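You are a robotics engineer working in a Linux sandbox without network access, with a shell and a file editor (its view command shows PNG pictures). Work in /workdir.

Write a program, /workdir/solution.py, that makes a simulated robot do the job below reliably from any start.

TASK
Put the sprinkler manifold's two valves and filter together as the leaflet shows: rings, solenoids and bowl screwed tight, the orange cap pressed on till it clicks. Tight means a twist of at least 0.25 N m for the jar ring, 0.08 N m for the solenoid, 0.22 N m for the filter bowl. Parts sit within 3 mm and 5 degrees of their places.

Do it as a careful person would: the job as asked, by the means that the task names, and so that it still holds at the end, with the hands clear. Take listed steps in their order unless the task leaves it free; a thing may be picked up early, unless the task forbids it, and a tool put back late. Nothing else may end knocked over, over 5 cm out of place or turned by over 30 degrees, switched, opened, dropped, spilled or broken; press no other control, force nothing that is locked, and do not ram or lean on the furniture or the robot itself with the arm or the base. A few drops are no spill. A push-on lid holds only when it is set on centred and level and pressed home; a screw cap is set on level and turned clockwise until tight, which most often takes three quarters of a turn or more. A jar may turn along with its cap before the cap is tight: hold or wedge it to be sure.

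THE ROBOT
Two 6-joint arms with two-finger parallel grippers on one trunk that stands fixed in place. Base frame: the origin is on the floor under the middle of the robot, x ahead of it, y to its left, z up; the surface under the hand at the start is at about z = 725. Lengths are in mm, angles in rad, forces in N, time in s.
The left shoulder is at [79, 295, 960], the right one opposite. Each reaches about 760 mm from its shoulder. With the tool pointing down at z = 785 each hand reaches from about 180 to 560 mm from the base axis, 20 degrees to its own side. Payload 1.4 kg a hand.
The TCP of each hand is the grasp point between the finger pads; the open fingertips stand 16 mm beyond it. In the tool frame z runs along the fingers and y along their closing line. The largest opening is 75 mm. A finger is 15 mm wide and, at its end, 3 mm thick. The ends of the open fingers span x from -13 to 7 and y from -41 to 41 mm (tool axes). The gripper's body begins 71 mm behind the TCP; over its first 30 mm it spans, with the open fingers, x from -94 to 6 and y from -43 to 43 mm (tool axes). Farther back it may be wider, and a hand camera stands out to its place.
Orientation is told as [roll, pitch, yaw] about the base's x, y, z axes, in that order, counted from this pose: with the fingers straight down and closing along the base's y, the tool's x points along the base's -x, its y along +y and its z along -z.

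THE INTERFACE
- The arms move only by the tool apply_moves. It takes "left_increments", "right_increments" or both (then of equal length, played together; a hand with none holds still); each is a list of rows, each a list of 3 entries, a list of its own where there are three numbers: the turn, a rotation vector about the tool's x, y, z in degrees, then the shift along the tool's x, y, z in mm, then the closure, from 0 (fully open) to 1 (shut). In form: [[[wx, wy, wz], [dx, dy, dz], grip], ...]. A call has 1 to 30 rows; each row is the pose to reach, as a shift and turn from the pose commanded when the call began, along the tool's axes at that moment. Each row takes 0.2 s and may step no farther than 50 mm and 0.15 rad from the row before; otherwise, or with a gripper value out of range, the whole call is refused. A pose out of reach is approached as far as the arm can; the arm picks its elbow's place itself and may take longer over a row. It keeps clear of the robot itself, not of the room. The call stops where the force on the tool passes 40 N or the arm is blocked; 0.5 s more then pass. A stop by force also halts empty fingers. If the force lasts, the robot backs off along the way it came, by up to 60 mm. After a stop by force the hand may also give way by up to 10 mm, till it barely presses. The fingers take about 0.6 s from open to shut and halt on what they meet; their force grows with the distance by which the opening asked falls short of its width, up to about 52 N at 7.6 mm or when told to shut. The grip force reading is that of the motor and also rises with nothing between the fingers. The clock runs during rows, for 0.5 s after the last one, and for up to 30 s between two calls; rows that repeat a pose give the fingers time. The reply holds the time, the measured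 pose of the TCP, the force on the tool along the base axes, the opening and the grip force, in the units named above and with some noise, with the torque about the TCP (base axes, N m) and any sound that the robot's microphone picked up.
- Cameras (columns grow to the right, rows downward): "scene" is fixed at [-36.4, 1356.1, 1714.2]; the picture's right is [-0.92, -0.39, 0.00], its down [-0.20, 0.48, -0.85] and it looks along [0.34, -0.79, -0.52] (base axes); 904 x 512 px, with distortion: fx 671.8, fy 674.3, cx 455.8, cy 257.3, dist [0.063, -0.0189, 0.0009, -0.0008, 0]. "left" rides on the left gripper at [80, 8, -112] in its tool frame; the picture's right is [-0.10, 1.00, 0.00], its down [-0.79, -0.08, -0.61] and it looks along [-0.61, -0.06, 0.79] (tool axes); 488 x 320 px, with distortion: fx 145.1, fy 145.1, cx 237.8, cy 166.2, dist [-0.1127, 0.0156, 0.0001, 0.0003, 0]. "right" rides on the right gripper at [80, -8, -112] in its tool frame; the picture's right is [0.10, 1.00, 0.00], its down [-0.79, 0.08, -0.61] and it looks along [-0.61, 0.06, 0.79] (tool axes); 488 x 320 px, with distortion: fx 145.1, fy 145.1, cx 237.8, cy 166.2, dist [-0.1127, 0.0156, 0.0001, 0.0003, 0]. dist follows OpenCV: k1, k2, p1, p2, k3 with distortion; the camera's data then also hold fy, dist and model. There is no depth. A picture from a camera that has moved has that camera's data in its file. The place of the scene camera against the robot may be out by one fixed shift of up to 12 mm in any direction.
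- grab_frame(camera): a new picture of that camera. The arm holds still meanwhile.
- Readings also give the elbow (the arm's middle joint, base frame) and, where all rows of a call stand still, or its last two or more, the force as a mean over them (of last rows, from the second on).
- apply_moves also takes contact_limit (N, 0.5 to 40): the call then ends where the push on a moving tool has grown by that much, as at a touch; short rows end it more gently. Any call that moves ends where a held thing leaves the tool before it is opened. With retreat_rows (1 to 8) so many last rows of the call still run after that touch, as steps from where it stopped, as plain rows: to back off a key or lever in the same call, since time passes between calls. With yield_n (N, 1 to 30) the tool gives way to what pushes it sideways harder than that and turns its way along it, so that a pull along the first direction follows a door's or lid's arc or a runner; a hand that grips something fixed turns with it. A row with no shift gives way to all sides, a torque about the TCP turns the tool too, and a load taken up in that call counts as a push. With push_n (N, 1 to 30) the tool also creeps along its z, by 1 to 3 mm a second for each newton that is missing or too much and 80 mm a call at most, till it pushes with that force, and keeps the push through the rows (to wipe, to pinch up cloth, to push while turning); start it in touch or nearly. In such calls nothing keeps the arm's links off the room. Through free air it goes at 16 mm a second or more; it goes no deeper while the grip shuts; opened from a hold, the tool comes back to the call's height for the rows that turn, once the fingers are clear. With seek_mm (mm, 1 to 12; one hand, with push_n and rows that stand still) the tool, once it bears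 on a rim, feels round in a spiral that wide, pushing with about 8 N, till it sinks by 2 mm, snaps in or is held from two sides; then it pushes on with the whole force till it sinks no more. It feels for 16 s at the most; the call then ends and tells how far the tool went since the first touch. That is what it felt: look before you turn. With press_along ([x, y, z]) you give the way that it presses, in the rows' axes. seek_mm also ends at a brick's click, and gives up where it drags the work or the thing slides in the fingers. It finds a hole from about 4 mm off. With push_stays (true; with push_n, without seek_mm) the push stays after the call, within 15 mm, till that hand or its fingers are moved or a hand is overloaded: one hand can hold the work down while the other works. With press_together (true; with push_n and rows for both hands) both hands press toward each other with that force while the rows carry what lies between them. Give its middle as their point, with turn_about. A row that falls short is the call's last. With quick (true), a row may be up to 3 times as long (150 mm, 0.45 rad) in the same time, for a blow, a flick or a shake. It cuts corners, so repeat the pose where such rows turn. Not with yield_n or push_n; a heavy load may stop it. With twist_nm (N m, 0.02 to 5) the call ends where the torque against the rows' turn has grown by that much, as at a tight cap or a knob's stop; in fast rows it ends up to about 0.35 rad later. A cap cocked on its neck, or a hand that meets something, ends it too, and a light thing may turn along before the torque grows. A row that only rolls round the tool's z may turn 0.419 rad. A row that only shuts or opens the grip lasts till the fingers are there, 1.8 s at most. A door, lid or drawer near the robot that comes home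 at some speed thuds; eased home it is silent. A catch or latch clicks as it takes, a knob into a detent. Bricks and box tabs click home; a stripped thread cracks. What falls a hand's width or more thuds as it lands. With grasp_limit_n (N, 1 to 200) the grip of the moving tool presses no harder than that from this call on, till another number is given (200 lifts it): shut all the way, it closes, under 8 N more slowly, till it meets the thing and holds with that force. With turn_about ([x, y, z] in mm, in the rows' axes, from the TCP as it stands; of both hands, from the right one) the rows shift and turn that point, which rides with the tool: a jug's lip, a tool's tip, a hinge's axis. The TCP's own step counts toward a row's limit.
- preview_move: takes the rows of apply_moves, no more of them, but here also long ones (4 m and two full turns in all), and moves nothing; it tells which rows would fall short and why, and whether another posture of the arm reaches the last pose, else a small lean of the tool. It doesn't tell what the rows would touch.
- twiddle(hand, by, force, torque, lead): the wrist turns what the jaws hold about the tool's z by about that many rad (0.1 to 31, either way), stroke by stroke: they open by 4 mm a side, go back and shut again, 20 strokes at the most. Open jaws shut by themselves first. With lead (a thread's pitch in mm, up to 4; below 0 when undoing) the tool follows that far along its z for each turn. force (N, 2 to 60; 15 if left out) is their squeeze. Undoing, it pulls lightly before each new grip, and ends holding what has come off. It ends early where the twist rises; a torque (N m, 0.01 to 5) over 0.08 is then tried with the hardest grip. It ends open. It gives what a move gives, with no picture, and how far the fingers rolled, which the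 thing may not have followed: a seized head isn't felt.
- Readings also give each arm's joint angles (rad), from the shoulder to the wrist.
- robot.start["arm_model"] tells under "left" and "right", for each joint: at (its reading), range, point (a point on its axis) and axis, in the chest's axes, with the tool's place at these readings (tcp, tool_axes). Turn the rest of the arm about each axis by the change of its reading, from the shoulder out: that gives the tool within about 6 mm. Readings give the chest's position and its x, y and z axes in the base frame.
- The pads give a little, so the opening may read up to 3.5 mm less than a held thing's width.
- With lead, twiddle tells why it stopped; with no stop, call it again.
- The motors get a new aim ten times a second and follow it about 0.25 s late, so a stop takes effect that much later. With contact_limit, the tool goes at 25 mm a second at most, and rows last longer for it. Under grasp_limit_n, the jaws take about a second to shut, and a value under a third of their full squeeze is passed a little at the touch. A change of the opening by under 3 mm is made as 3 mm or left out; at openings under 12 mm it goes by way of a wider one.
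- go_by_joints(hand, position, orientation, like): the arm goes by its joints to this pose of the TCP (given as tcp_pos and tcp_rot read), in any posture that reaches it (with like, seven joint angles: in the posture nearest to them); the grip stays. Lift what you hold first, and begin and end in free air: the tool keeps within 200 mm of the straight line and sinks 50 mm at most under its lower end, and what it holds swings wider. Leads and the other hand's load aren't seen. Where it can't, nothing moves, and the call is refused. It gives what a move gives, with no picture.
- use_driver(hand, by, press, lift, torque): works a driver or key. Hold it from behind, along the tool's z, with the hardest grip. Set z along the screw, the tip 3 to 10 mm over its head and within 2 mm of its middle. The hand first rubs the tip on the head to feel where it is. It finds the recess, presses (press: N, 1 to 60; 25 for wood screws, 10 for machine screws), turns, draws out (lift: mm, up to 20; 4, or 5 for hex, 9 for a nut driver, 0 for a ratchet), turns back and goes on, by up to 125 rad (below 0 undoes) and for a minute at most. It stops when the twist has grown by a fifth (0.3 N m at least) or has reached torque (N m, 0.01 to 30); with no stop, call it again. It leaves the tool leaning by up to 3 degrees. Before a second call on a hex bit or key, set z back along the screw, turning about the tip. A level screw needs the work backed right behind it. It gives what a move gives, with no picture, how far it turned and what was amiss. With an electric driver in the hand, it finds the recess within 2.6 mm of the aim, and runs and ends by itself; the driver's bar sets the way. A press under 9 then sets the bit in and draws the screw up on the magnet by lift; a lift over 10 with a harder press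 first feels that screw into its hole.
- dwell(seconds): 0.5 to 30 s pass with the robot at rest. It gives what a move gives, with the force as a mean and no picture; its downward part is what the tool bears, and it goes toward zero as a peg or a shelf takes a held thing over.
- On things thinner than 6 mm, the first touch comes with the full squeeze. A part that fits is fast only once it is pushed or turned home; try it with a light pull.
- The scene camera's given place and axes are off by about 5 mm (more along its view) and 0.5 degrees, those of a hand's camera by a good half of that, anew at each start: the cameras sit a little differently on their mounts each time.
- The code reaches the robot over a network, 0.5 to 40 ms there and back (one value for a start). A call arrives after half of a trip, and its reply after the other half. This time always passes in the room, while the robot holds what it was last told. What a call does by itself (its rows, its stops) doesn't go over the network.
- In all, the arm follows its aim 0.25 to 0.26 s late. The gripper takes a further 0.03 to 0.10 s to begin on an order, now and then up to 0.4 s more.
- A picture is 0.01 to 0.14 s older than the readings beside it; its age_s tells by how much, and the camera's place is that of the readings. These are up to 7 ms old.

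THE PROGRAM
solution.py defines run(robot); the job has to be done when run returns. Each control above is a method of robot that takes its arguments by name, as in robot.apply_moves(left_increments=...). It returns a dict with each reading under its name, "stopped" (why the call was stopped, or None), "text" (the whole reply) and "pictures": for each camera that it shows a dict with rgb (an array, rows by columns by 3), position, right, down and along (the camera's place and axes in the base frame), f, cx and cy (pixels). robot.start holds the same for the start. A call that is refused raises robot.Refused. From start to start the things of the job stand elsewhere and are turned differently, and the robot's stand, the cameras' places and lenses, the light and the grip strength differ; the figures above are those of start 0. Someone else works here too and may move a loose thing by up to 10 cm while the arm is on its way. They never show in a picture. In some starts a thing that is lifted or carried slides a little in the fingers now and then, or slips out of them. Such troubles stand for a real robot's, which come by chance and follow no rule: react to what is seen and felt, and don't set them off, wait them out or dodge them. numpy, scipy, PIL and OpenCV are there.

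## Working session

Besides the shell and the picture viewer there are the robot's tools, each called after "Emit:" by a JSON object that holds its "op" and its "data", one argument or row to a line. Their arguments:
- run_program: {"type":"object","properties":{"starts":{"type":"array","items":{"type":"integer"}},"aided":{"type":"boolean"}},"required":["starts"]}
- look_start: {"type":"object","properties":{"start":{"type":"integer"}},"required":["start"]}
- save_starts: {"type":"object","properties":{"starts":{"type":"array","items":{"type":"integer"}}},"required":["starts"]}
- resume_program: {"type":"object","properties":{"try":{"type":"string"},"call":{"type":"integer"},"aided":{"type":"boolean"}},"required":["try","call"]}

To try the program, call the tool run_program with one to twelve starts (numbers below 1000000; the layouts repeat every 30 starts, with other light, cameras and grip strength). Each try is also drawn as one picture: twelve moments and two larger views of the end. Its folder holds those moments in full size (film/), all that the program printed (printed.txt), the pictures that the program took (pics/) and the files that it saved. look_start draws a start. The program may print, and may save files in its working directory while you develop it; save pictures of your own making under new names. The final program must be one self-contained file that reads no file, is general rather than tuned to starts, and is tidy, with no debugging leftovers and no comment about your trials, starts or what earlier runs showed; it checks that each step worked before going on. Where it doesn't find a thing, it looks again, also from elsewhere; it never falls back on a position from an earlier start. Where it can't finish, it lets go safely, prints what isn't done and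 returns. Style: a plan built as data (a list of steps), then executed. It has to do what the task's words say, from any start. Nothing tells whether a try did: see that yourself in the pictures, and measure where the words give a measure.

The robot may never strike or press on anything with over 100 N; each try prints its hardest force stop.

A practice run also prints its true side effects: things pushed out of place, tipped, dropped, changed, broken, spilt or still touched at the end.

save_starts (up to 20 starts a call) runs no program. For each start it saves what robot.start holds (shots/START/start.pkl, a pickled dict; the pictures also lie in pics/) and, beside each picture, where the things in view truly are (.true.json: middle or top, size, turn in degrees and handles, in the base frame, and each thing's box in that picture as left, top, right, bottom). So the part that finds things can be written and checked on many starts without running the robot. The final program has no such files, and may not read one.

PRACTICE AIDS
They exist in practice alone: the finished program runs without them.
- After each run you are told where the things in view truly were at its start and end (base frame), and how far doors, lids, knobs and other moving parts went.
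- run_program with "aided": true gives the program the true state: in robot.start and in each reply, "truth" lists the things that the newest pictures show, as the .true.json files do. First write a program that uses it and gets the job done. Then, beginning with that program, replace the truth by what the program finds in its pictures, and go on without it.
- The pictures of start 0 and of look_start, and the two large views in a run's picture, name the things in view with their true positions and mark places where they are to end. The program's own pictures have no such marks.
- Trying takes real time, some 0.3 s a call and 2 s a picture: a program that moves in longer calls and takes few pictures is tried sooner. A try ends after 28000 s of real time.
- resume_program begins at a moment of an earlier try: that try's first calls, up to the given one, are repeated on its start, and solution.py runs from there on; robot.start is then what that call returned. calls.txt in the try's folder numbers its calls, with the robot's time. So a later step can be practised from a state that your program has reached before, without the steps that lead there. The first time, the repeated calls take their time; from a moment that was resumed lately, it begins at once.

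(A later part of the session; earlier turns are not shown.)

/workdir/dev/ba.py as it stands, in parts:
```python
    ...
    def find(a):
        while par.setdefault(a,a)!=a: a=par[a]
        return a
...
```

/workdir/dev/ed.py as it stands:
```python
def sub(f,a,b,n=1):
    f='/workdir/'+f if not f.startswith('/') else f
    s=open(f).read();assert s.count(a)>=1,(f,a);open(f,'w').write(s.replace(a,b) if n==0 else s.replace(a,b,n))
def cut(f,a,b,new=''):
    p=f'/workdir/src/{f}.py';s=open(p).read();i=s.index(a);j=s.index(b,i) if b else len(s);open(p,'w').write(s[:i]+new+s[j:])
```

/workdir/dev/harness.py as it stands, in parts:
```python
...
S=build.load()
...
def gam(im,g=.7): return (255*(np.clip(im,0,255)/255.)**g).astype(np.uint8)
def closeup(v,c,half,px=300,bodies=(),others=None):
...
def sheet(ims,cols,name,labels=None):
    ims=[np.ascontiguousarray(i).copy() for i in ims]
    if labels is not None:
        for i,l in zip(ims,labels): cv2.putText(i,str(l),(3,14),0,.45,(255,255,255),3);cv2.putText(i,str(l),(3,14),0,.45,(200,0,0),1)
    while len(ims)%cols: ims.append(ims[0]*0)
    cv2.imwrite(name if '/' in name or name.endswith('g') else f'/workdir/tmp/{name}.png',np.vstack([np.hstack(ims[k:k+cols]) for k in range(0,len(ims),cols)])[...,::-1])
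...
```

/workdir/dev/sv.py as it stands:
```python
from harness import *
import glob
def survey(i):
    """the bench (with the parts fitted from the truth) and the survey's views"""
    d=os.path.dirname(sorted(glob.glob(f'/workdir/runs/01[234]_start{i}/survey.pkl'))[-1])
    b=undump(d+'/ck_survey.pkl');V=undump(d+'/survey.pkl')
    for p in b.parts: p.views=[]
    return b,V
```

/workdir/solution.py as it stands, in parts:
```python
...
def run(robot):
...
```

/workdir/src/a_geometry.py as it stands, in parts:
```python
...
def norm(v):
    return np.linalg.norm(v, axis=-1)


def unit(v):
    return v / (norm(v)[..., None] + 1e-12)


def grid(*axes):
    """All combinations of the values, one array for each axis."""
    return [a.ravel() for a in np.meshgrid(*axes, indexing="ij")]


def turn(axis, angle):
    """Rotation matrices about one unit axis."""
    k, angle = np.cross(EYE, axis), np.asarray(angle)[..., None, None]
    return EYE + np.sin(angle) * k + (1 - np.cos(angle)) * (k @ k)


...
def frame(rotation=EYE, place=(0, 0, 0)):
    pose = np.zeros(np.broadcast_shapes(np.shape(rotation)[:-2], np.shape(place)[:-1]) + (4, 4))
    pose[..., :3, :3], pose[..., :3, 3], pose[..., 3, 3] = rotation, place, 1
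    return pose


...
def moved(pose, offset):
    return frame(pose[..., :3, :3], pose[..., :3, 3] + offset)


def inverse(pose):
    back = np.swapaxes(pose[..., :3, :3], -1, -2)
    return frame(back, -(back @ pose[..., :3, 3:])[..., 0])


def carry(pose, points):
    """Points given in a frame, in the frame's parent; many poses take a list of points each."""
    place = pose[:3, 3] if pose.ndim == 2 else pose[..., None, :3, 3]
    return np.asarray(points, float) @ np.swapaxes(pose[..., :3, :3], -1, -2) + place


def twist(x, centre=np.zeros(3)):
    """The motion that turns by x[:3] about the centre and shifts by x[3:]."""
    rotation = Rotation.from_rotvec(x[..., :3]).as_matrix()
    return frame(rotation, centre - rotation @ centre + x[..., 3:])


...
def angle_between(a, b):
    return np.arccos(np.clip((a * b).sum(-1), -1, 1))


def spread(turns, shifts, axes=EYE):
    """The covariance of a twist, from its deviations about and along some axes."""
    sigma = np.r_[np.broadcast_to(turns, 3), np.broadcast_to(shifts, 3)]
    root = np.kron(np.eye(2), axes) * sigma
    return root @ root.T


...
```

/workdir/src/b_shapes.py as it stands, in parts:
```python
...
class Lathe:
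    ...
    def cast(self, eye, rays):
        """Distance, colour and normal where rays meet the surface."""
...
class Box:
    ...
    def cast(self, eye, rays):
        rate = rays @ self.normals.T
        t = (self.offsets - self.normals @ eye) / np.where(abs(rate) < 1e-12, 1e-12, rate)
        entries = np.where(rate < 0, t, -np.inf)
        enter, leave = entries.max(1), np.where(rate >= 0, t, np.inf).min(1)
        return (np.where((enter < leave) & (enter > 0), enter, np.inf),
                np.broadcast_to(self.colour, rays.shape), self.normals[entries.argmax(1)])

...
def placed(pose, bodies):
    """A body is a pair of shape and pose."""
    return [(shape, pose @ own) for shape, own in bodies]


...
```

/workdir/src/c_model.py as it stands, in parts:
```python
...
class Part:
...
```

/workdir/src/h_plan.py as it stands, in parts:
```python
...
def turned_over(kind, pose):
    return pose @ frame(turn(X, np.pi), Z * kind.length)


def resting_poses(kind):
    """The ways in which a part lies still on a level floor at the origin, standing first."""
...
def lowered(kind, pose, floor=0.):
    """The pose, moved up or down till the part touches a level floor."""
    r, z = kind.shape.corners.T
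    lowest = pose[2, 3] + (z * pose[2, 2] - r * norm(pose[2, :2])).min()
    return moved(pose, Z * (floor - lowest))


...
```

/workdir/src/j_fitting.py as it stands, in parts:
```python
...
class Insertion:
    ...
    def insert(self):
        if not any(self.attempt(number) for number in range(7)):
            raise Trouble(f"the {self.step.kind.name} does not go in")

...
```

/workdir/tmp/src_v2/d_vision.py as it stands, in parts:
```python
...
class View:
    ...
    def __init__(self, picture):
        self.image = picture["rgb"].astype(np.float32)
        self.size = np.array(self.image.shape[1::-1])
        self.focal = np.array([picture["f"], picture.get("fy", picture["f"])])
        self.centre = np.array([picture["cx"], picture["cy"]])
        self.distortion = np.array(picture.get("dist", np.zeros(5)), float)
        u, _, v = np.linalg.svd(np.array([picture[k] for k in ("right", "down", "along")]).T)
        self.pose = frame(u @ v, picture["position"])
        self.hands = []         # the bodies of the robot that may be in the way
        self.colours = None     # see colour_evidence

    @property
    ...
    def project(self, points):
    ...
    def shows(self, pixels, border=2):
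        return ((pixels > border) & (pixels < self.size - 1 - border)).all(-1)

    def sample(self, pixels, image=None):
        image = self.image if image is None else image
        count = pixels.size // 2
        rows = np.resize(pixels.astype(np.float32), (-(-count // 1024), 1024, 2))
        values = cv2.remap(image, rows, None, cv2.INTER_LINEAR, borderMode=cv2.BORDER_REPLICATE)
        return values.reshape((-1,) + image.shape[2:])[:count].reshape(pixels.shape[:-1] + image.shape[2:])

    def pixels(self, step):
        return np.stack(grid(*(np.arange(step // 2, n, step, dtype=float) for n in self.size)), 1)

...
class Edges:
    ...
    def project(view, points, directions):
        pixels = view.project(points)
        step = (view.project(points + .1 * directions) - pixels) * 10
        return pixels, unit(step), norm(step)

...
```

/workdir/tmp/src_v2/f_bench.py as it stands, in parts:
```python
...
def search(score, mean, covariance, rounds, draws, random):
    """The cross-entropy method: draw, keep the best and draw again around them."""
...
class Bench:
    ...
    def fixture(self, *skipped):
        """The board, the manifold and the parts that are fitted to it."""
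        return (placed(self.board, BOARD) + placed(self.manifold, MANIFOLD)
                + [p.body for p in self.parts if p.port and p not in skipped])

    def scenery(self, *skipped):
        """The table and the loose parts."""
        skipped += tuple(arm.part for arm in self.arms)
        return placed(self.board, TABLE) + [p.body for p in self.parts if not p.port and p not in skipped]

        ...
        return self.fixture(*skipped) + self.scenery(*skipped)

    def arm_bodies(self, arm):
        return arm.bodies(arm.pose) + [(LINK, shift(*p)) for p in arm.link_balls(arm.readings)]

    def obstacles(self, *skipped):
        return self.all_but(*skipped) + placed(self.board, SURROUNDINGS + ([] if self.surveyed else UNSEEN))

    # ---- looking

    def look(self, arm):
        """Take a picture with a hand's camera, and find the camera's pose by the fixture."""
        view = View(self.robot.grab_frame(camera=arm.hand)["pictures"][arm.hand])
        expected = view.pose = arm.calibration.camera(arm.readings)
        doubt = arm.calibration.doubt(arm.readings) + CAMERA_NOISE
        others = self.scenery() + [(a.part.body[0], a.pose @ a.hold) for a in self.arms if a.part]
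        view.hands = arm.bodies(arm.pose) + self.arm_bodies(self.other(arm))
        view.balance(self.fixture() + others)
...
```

```bash
cd /workdir/dev; cat > ../src/g_finding.py <<'E'
# ---------------------------------------------------------------- finding parts

TONES = np.array([[1 / 3, .707, .408], [1 / 3, 0, -.816], [1 / 3, -.707, .408]], np.float32)
SEARCHED = ((-340, 235), (-385, 370))       # in the board's frame


def tones(colours):
    """Brightness and two axes of hue; light and shade change only the first."""
    return np.log(np.maximum(colours, 0).astype(np.float32) + 12) @ TONES


def bell(offsets, sigma):
    sigma = np.asarray(sigma, np.float32)
    return np.exp(-.5 * ((offsets / sigma) ** 2) @ np.ones(3, np.float32)) / sigma.prod(-1)


def blurred(image, width):
    return cv2.GaussianBlur(image, None, width)


class Evidence:
    """What a picture shows beyond the bare bench."""

    def __init__(self, view, bench, sought):
        self.view, self.seen = view, tones(view.image)
        self.rays = view.rays(view.pixels(2))
        depth, colours, owners = (self.image(a) for a in cast(
            placed(bench.board, TABLE) + bench.fixture(*sought), view.eye, self.rays))
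        self.depth, self.weight = np.minimum(depth, 1e4), np.isfinite(colours[..., 0]).astype(np.float32)
        seen, bare = cv2.resize(self.seen, None, None, .5, .5, cv2.INTER_AREA), tones(np.nan_to_num(colours))
        # The table's and the board's own tones follow the picture, with its blotches and soft shadows.
        for owner, (width, sigma) in product((0, 1), ((12, .12), (5, .06), (2.5, .04))):
            area = (owners == owner)[..., None].astype(np.float32)
            alike = area * bell((seen - bare) / sigma, (3, 1, 1))[..., None] * 3
            bare += area * blurred(alike * (seen - bare), width) / (blurred(alike, width)[..., None] + .03)
        bare = blurred(self.enlarged(bare), .7)
        steep = np.hypot(*np.gradient(bare, axis=(0, 1))) * 1.2
        sigma = steep + np.float32([.07, .03, .025]) * self.enlarged(np.where(owners > 1, 3, 1))[..., None]
        offsets = self.seen - bare
        self.bare = bell(offsets, sigma) + .1 * bell(offsets + np.float32(.2 * X), sigma * np.float32([3, 1.5, 1.5]))
        self.mirrored = bell(offsets + np.float32(.3 * X), (.17, .07, .05))
        self.cover(view.hands + bench.scenery(*sought)[1:])

    def image(self, values):
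        return values.reshape(*self.view.size // 2, *values.shape[1:]).swapaxes(0, 1).astype(np.float32)

    def enlarged(self, image):
        return cv2.resize(image.astype(np.float32), tuple(self.view.size))

    def cover(self, bodies):
        """Known things hide what is behind them, and their own pixels tell nothing more."""
        depth = cv2.erode(self.image(cast(bodies, self.view.eye, self.rays)[0]), np.ones((3, 3)))
        self.weight[depth < self.depth + 10] = 0
        self.depth = np.minimum(self.depth, depth)

    def map(self, colour):
        """How much each pixel speaks for a colour, from -1 to 1."""
        tone = tones(np.array(STEEL if np.isnan(colour[0]) else colour) * .85)
        vivid = norm(tone[1:])
        hue = turn(X, np.arctan2(tone[2], tone[1])).astype(np.float32)
        odds = bell((self.seen - tone * np.float32([1, .88, .88])) @ hue, (.3, .05 + .22 * vivid, .04 + .05 * vivid))
        if np.isnan(colour[0]):
            odds = odds + self.mirrored
        return np.tanh(np.log((odds + 3) / (self.bare + 8)) / 3) * self.enlarged(self.weight)


class Sprites:
    """Evenly spread points of a shape's visible surface, for each angle between its axis and the line of sight."""
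    STEP = 10 * DEG

    def __init__(self, shape):
        self.colours = np.array(list({str(colour): colour for colour in shape.colours}.values()))
        spread_out = (np.arange(4000)[:, None] * [.754878, .56984] % 1 * 2 - 1) * shape.radius
        rows = []
        for camera in turn(Y, np.arange(19) * self.STEP):
            eye, rays = 250 * camera[:, 2], unit(np.insert(spread_out, 2, -250, 1) @ camera.T)
            depth, colours, _ = shape.cast(eye + shape.middle, rays)
            hits = np.flatnonzero(np.isfinite(depth))
            some = hits[:128]
            rows.append((eye + rays[some] * depth[some, None],
                         norm(np.nan_to_num(colours[some, None]) - np.nan_to_num(self.colours)).argmin(1),
                         len(hits) / len(rays) * 4 * shape.radius ** 2))
        self.points, self.paints, self.areas = (np.array(column) for column in zip(*rows))

    @staticmethod
    @cache
    def of(kind):
        return Sprites(kind.shape)


@dataclass
class Find:
    pose: np.ndarray
    score: float            # the evidence for it
    quality: float          # the mean evidence of its pixels
    resting: bool           # it lies on the level floor


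class Finder:
    """Looks for one kind of part in some pictures."""

    def __init__(self, bench, kind, pictures):
        self.bench, self.kind, self.sprites = bench, kind, Sprites.of(kind)
        self.maps = [(picture, np.array([picture.map(c) for c in self.sprites.colours], np.float32))
                     for picture in pictures]

    def nearest(self, point, count=5):
        def distance(picture):
            pixel, far = picture.view.project(point), norm(point - picture.view.eye)
            free = picture.view.shows(pixel) and picture.view.sample(pixel / 2, picture.depth) > far - 30
            return far + 1e3 * (not free)
        return sorted(self.maps, key=lambda pair: distance(pair[0]))[:count]

    def weigh(self, maps, poses, count):
        """The evidence for each pose, and the area that it comes from."""
        middles, axes = poses[:, :3] @ np.r_[self.kind.shape.middle, 1], poses[:, :3, 2]
        total, area = 0, 0
        for picture, stack in maps:
            view = picture.view
            sight = unit(view.eye - middles)
            k = np.round(angle_between(sight, axes) / Sprites.STEP).astype(int)
            aside = unit(np.cross(axes, sight))
            points = middles[:, None] + self.sprites.points[k, :count] @ np.stack([np.cross(aside, axes), aside, axes], 1)
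            pixels = view.project(points)
            shown = view.shows(pixels) & (view.sample(pixels / 2 - .25, picture.depth) > norm(points - view.eye) - 6)
            pixels[..., 1] += self.sprites.paints[k, :count] * stack.shape[1]
            size = self.sprites.areas[k] * (200 / norm(view.eye - middles)) ** 2
            total = total + size * (shown * view.sample(pixels, stack.reshape(-1, stack.shape[2]))).mean(1)
            area = area + size * shown.mean(1)
        return total, area

    def spots(self, count):
        """The places on the floor above which the pictures agree most on the part's colours."""
        cell = np.clip(self.kind.radius / 2, 2.5, 6)
        xs, ys = (np.arange(*span, cell) for span in SEARCHED)
        floor = self.bench.on_floor(carry(self.bench.board, np.stack(grid(xs, ys, [0]), 1)))
        points = floor + np.linspace(3, max(self.kind.length - 1, 10), 4)[:, None, None] * Z
        total, weight = np.zeros(points.shape[:2]), np.full(points.shape[:2], .3)
        for picture, stack in self.maps:
            view = picture.view
            far = norm(points - view.eye)
            near = far < 480
            pixels = view.project(points[near])
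            counts = view.shows(pixels) * (view.sample(pixels / 2, picture.depth) > far[near] - 6) * (200 / far[near]) ** 2
            total[near] += counts * view.sample(pixels, stack.max(0))
            weight[near] += counts
        worth = (np.maximum(total / weight, 0) ** 2).sum(0).reshape(len(xs), -1)
        worth = blurred(worth, .6 * self.kind.radius / cell).ravel()
        for _ in range(count):
            spot = floor[worth.argmax()]
            worth[norm(floor - spot) < self.kind.shape.radius] = 0
            yield spot

    def refine(self, maps, pose, doubt):
        middle = carry(pose, self.kind.shape.middle)
        x, _ = search(lambda xs: self.weigh(maps, twist(xs, middle) @ pose, 64)[0], np.zeros(6), doubt, 6, 96,
                      self.bench.random)
        return twist(x, middle) @ pose

    def judge(self, maps, pose, resting):
        (score,), (area,) = self.weigh(maps, pose[None], 128)
        return Find(pose, score, score / (area + .2 * self.sprites.areas.mean()), resting)

    def near(self, spot):
        """The best pose near a place on the floor: at rest on it, unless another is clearly better."""
        kind, maps = self.kind, self.nearest(spot + self.kind.shape.middle)
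        standing, *lying = resting_poses(kind)
        rests = [standing] + [lowered(kind, turned_over(kind, standing))] * (not kind.reversible)
        rests += [frame(turn(Z, heading)) @ pose for pose in lying for heading in ROLLS[::3]]
        steps = np.linspace(-.6, .6, 7) * kind.shape.radius
        places = self.bench.on_floor(spot + np.stack(grid(steps, steps, [0]), 1))
        poses = moved(np.array(rests)[:, None], places).reshape(-1, 4, 4)
        scores, finds = self.weigh(maps, poses, 24)[0], []
        for _ in range(min(3, len(rests))):
            pose = poses[scores.argmax()]
            scores[angle_between(poses[:, :3, 2], pose[:3, 2]) < 40 * DEG] = -np.inf
            pose = self.refine(maps, pose, spread((0, 0, 12 * DEG), (steps[4], steps[4], 0)))
            finds.append(self.judge(maps, pose, True))
        loose = [self.judge(maps, self.refine(maps, find.pose, spread(12 * DEG, (2.5, 2.5, 4))), False) for find in finds]
        return max(finds + loose, key=lambda find: find.score * (1 if find.resting else .9))

    def anywhere(self, count=5):
        return max((self.near(spot) for spot in self.spots(count)), key=lambda find: find.score)
E
python - <<'E'
from ed import *
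sub('src/d_vision.py',"np.arange(step // 2, n, step, dtype=float)","np.arange(step / 2 - .5, n, step)")
sub('src/d_vision.py',"        self.colours = None     # see colour_evidence\n","")
sub('src/f_bench.py',"    # ---- looking\n",'''    def on_floor(self, points):
        """The places on the board or the table below some points."""
        local = carry(inverse(self.board), points)
        local[..., 2] = np.where((abs(local[..., :2]) < BOARD_HALF).all(-1), 0, -BOARD_THICK)
        return carry(self.board, local)

    # ---- looking
''')
E
cat > t31.py <<'E'
from sv import *
ORDER=[S.RING,S.DIAPHRAGM,S.CAP,S.GASKET,S.SOLENOID,S.SCREEN,S.BOWL,S.BONNET,S.SPRING,S.PLUNGER]
for i in map(int,sys.argv[1:]):
    b,V=survey(i);T=b.parts;b.parts=[];t0=time.time()
    E=[S.Evidence(v,b,()) for v in V];t1=time.time();out=[]
    for k in ORDER:
        for n in range(k.count+1):
            f=S.Finder(b,k,E).anywhere();p=S.Part(k,f.pose)
            t=min([t for t in T if t.kind is k] or [p],key=lambda t:S.norm(t.middle-p.middle));a=np.degrees(S.angle_between(t.axis,p.axis));a=min(a,180-a) if k.reversible else a
            e=S.norm(t.middle-p.middle)
            out.append(f"{k.name[-6:] if n==0 else ''} "+(f"{'!!' if e>4 or a>12 else ''}{e:.1f}/{a:.0f}{'' if f.resting else 'L'} q{f.quality:.2f} s{f.score:.0f}" if n<k.count else f"[q{f.quality:.2f} s{f.score:.0f}]"))
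            if n<k.count:
                b.parts.append(p)
                for e in E: e.cover([p.body])
    print(i,f'{t1-t0:.0f}s {time.time()-t1:.0f}s',' '.join(out),flush=True)
E
python t31.py 4 25
```

```text
4 1s 31s r ring 1.4/0 q0.32 s1510  0.9/0 q0.34 s1509  [q-0.05 s-26] phragm !!204.4/35L q0.37 s336  !!78.6/61L q0.32 s579  [q0.36 s310] ge cap !!0.7/37L q0.31 s303  [q-0.00 s-0] gasket 1.4/3L q0.24 s526  [q0.00 s0] lenoid !!225.9/106L q0.59 s978  !!210.3/49L q0.56 s937  [q0.51 s876] screen !!160.2/89L q0.35 s1194  [q0.38 s1019] r bowl !!343.2/18 q0.16 s1567  [q0.71 s4631] bonnet !!446.1/126L q0.33 s911  !!318.8/17L q0.25 s635  [q0.15 s580] spring !!272.5/11L q0.64 s483  !!148.4/2L q0.60 s277  [q0.66 s261] lunger !!59.2/8L q0.61 s303  !!227.1/90 q0.78 s251  [q0.66 s244]
25 1s 30s r ring 2.9/0 q0.28 s1350  2.2/0 q0.32 s1185  [q0.00 s0] phragm 0.6/0 q0.49 s1854  !!83.3/72L q0.29 s556  [q0.39 s334] ge cap !!0.9/54L q0.44 s500  [q0.00 s0] gasket 1.7/2L q0.20 s457  [q0.00 s0] lenoid !!242.3/88L q0.63 s1056  !!222.6/99L q0.58 s1046  [q0.50 s895] screen !!345.2/30L q0.33 s862  [q0.22 s791] r bowl 1.3/5L q0.46 s3150  [q0.57 s2979] bonnet 1.0/0 q0.28 s943  !!154.4/137L q0.24 s933  [q0.20 s829] spring !!396.8/90 q0.66 s281  !!380.7/90 q0.67 s277  [q0.68 s258] lunger !!317.1/90 q0.77 s258  !!364.8/40L q0.73 s254  [q0.50 s325]
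```

```bash
cd /workdir/dev; cat > t32.py <<'E'
from sv import *
b,V=survey(int(sys.argv[1]));T=b.parts;b.parts=[];ims=[]
for j in map(int,sys.argv[2].split(',')):
    e=S.Evidence(V[j],b,());crop=lambda a:np.ascontiguousarray(a[::-1,::-1][110:])
    ims.append(crop(gam(V[j].image)))
    for c in (S.STEEL,S.MIRROR,S.RED,S.BLACK,S.GREEN if j<7 else S.YELLOW):
        m=e.map(np.array(c,float));ims.append(crop(np.dstack([128+127*m,128+0*m,128-127*m]).astype(np.uint8)))
sheet(ims,3,'ev')
E
python t32.py 4 3,10
```

```text
(no output)
```

View /workdir/tmp/ev.png

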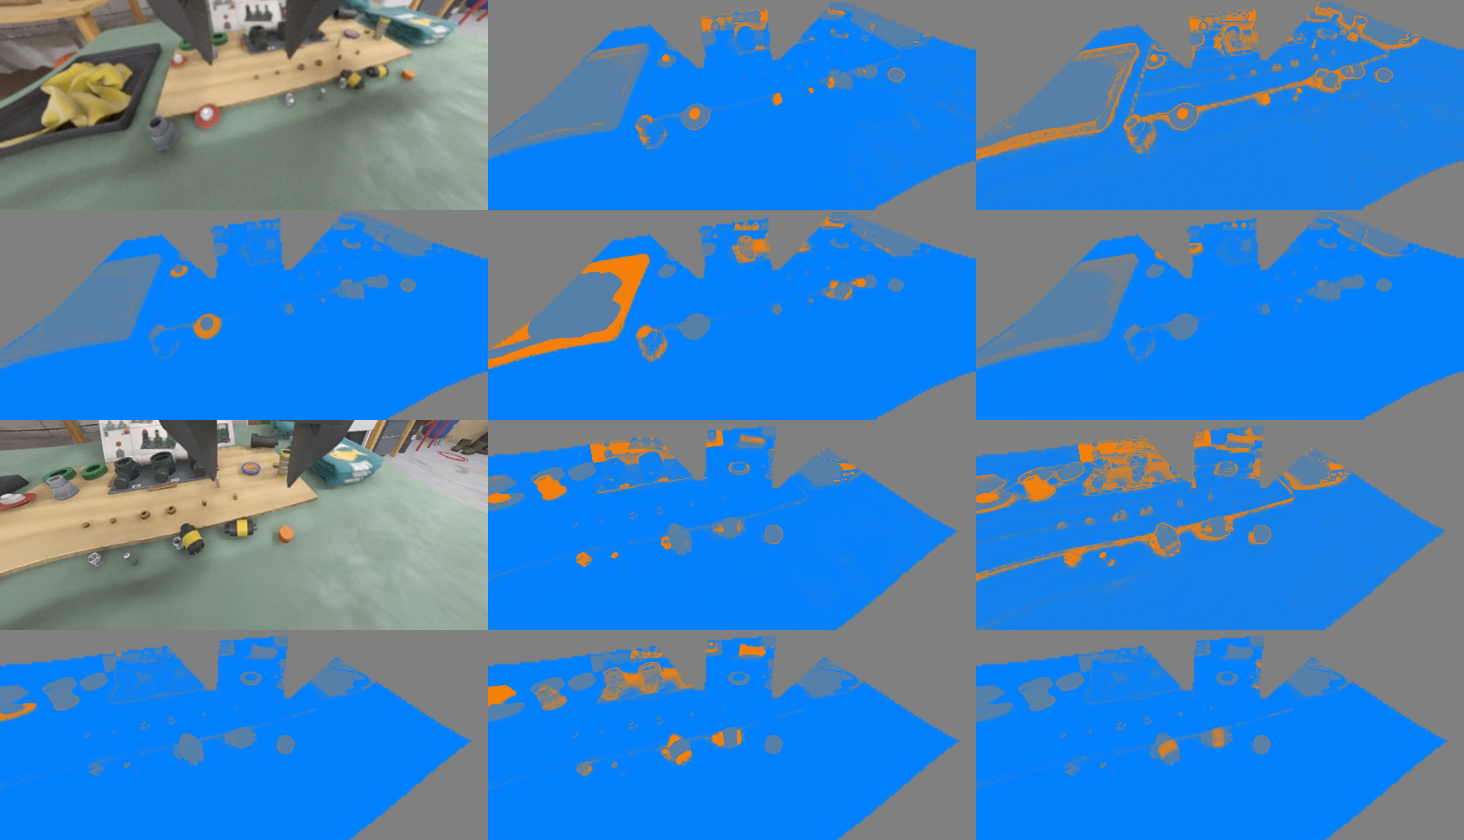

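```bash
cd /workdir/dev; python - <<'E'
from ed import *
cut('g_finding',"        # The table's and the board's own tones","    def image(self, values):",'''        # The table's and the board's own tones follow the picture, with its blotches and soft shadows.
        close = (depth < 500) & (self.weight > 0)
        for owner in (0, 1):
            area = (owners == owner)[..., None].astype(np.float32)
            if (close & (owners == owner)).any():
                bare += area * np.median((seen - bare)[close & (owners == owner)], 0)
            for width, sigma in ((10, (.35, .04, .035)), (5, (.2, .035, .03)), (2.5, (.1, .03, .025))):
                alike = area * bell(seen - bare, sigma)[..., None]
                bare += area * blurred(alike * (seen - bare), width) / (blurred(alike, width)[..., None] + .03)
        bare, built = blurred(self.enlarged(bare), .7), cv2.dilate(np.float32(owners > 1), np.ones((3, 3)))
        steep = np.hypot(*np.gradient(bare, axis=(0, 1))) * 1.2
        sigma = steep + np.float32([.07, .03, .025]) + self.enlarged(built)[..., None] * np.float32([.25, .04, .03])
        offsets = self.seen - bare
        self.bare = (bell(offsets, sigma) + .02 * bell(offsets + np.float32(.2 * X), sigma * np.float32([3, 1.5, 1.5]))) / sigma.prod(-1)
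        even = np.exp(-(cv2.dilate(norm(steep), np.ones((5, 5))) / .05) ** 2)
        self.mirrored = .3 * even * bell(offsets + np.float32(.3 * X), (.17, .07, .05))
        self.weight *= 1 - .5 * built
        self.cover(view.hands + bench.scenery(*sought)[1:] + placed(bench.board, SURROUNDINGS))

''')
sub('src/g_finding.py',"    sigma = np.asarray(sigma, np.float32)\n    return np.exp(-.5 * ((offsets / sigma) ** 2) @ np.ones(3, np.float32)) / sigma.prod(-1)","    return np.exp((offsets / np.float32(sigma)) ** 2 @ np.float32([-.5] * 3))")
sub('src/g_finding.py',"np.log((odds + 3) / (self.bare + 8))","np.log((600 * odds + 3) / (self.bare + 8))")
sub('src/g_finding.py',"            area = area + size * shown.mean(1)\n","            area = area + size * (shown * view.sample(halved, picture.weight)).mean(1)\n")
sub('src/g_finding.py',"            shown = view.shows(pixels) & (view.sample(pixels / 2 - .25, picture.depth)","            halved = pixels / 2 - .25\n            shown = view.shows(pixels) & (view.sample(halved, picture.depth)")
E
python t32.py 4 6,10; python t31.py 4 25
```

```text
4 1s 31s r ring 1.4/0 q0.39 s1806  1.0/0 q0.41 s1806  [q0.06 s139] phragm 0.3/0 q0.63 s1901  2.2/10 q0.59 s1096  [q0.28 s496] ge cap 1.0/0 q0.57 s603  [q0.18 s269] gasket 1.1/1L q0.36 s460  [q0.00 s0] lenoid !!4.2/10 q0.44 s1508  1.2/2 q0.50 s1445  [q0.41 s735] screen !!507.2/2L q0.42 s1621  [q0.31 s1029] r bowl !!8.4/12 q0.41 s2647  [q0.21 s505] bonnet 0.7/0 q0.59 s1470  !!456.2/0 q0.29 s480  [q0.19 s166] spring 0.5/0 q0.49 s315  0.3/0 q0.39 s139  [q0.58 s124] lunger !!300.7/20L q0.59 s105  !!261.3/33L q0.34 s76  [q0.49 s48]
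25 1s 30s r ring 0.6/0 q0.35 s1713  2.2/0 q0.40 s1332  [q-0.12 s-285] phragm 0.6/0 q0.61 s2305  0.2/0 q0.60 s1234  [q0.25 s498] ge cap 0.3/0 q0.69 s818  [q0.13 s177] gasket 1.2/2L q0.33 s413  [q0.00 s0] lenoid 0.8/2 q0.37 s1262  1.1/2 q0.42 s989  [q0.42 s737] screen !!511.0/3L q0.40 s1699  [q0.43 s677] r bowl 2.6/5L q0.35 s2394  [q0.29 s844] bonnet 0.7/0 q0.47 s1487  !!449.4/29L q0.18 s242  [q0.24 s170] spring 0.5/0 q0.40 s223  !!177.4/90 q0.48 s132  [q0.35 s190] lunger 0.9/3 q0.39 s256  !!417.6/13L q0.53 s76  [q0.12 s48]
```

View /workdir/tmp/ev.png

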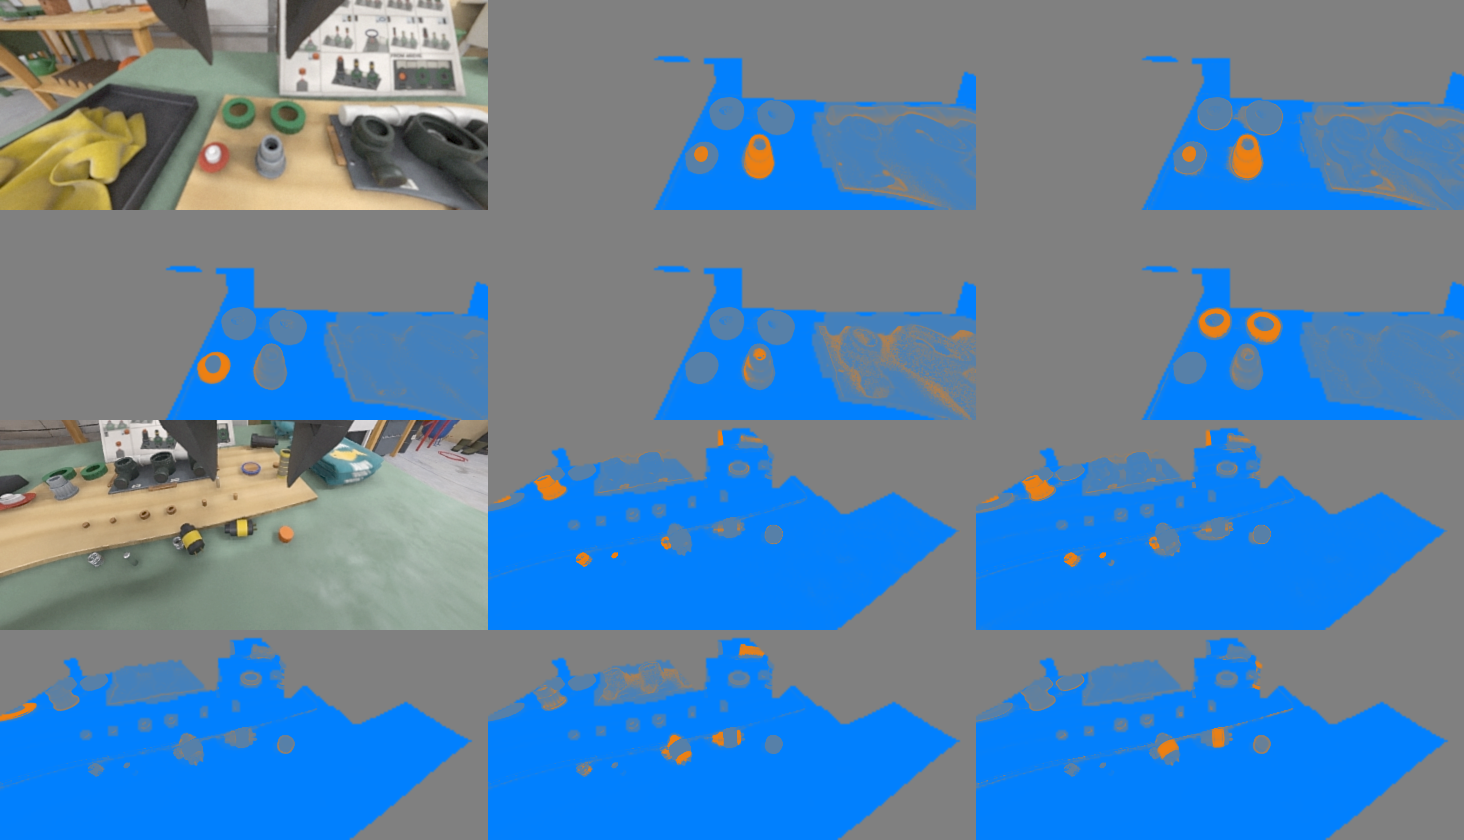

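```bash
cd /workdir/dev; python - <<'E'
from sv import *
import cProfile,pstats
b,V=survey(4);T=b.parts;b.parts=[];E=[S.Evidence(v,b,()) for v in V]
cProfile.run("[S.Finder(b,k,E).anywhere() for k in (S.SOLENOID,S.PLUNGER,S.BONNET)]",'/tmp/p');pstats.Stats('/tmp/p').sort_stats('cumtime').print_stats(14)
ims=[]
for i in (4,25,8):
  b,V=survey(i);T=b.parts;b.parts=[]
  for p in T:
    if p.kind is S.PLUNGER:
      vs=sorted([v for v in V if v.shows(v.project(p.middle),8) and S.cast(v.hands,v.eye,S.unit(p.middle-v.eye)[None])[2][0]<0],key=lambda v:S.norm(v.eye-p.middle))[:3]
      for v in vs:
        ims.append(closeup(v,p.middle,28,110));e=S.Evidence(v,b,());m=e.map(np.array(S.MIRROR));old=v.image
        v.image=np.dstack([128+127*m,128+0*m,128-127*m]);ims.append(closeup(v,p.middle,28,110));v.image=old
sheet(ims,12,'cu')
E
```

```text
Thu Dec 31 00:49:52 2026    /tmp/p

         1066406 function calls (1066073 primitive calls) in 4.189 seconds

   Ordered by: cumulative time
   List reduced from 259 to 14 due to restriction <14>

   ncalls  tottime  percall  cumtime  percall filename:lineno(function)
        1    0.000    0.000    4.189    4.189 {built-in method builtins.exec}
        1    0.001    0.001    4.189    4.189 <string>:1(<module>)
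   335/77    0.000    0.000    3.765    0.049 {built-in method builtins.max}
        3    0.000    0.000    3.765    1.255 /workdir/src/g_finding.py:188(anywhere)
       18    0.001    0.000    3.765    0.209 /workdir/src/g_finding.py:189(<genexpr>)
       15    0.002    0.000    3.144    0.210 /workdir/src/g_finding.py:170(near)
      575    0.330    0.001    2.953    0.005 /workdir/src/g_finding.py:119(weigh)
       80    0.001    0.000    2.820    0.035 /workdir/src/g_finding.py:160(refine)
       80    0.028    0.000    2.815    0.035 /workdir/src/f_bench.py:38(search)
      480    0.004    0.000    2.712    0.006 /workdir/src/g_finding.py:162(<lambda>)
     3127    0.977    0.000    1.520    0.000 /workdir/src/d_vision.py:20(project)
    32108    1.157    0.000    1.157    0.000 {method 'reduce' of 'numpy.ufunc' objects}
       18    0.128    0.007    0.620    0.034 /workdir/src/g_finding.py:138(spots)
     6272    0.004    0.000    0.537    0.000 {method 'all' of 'numpy.ndarray' objects}
```

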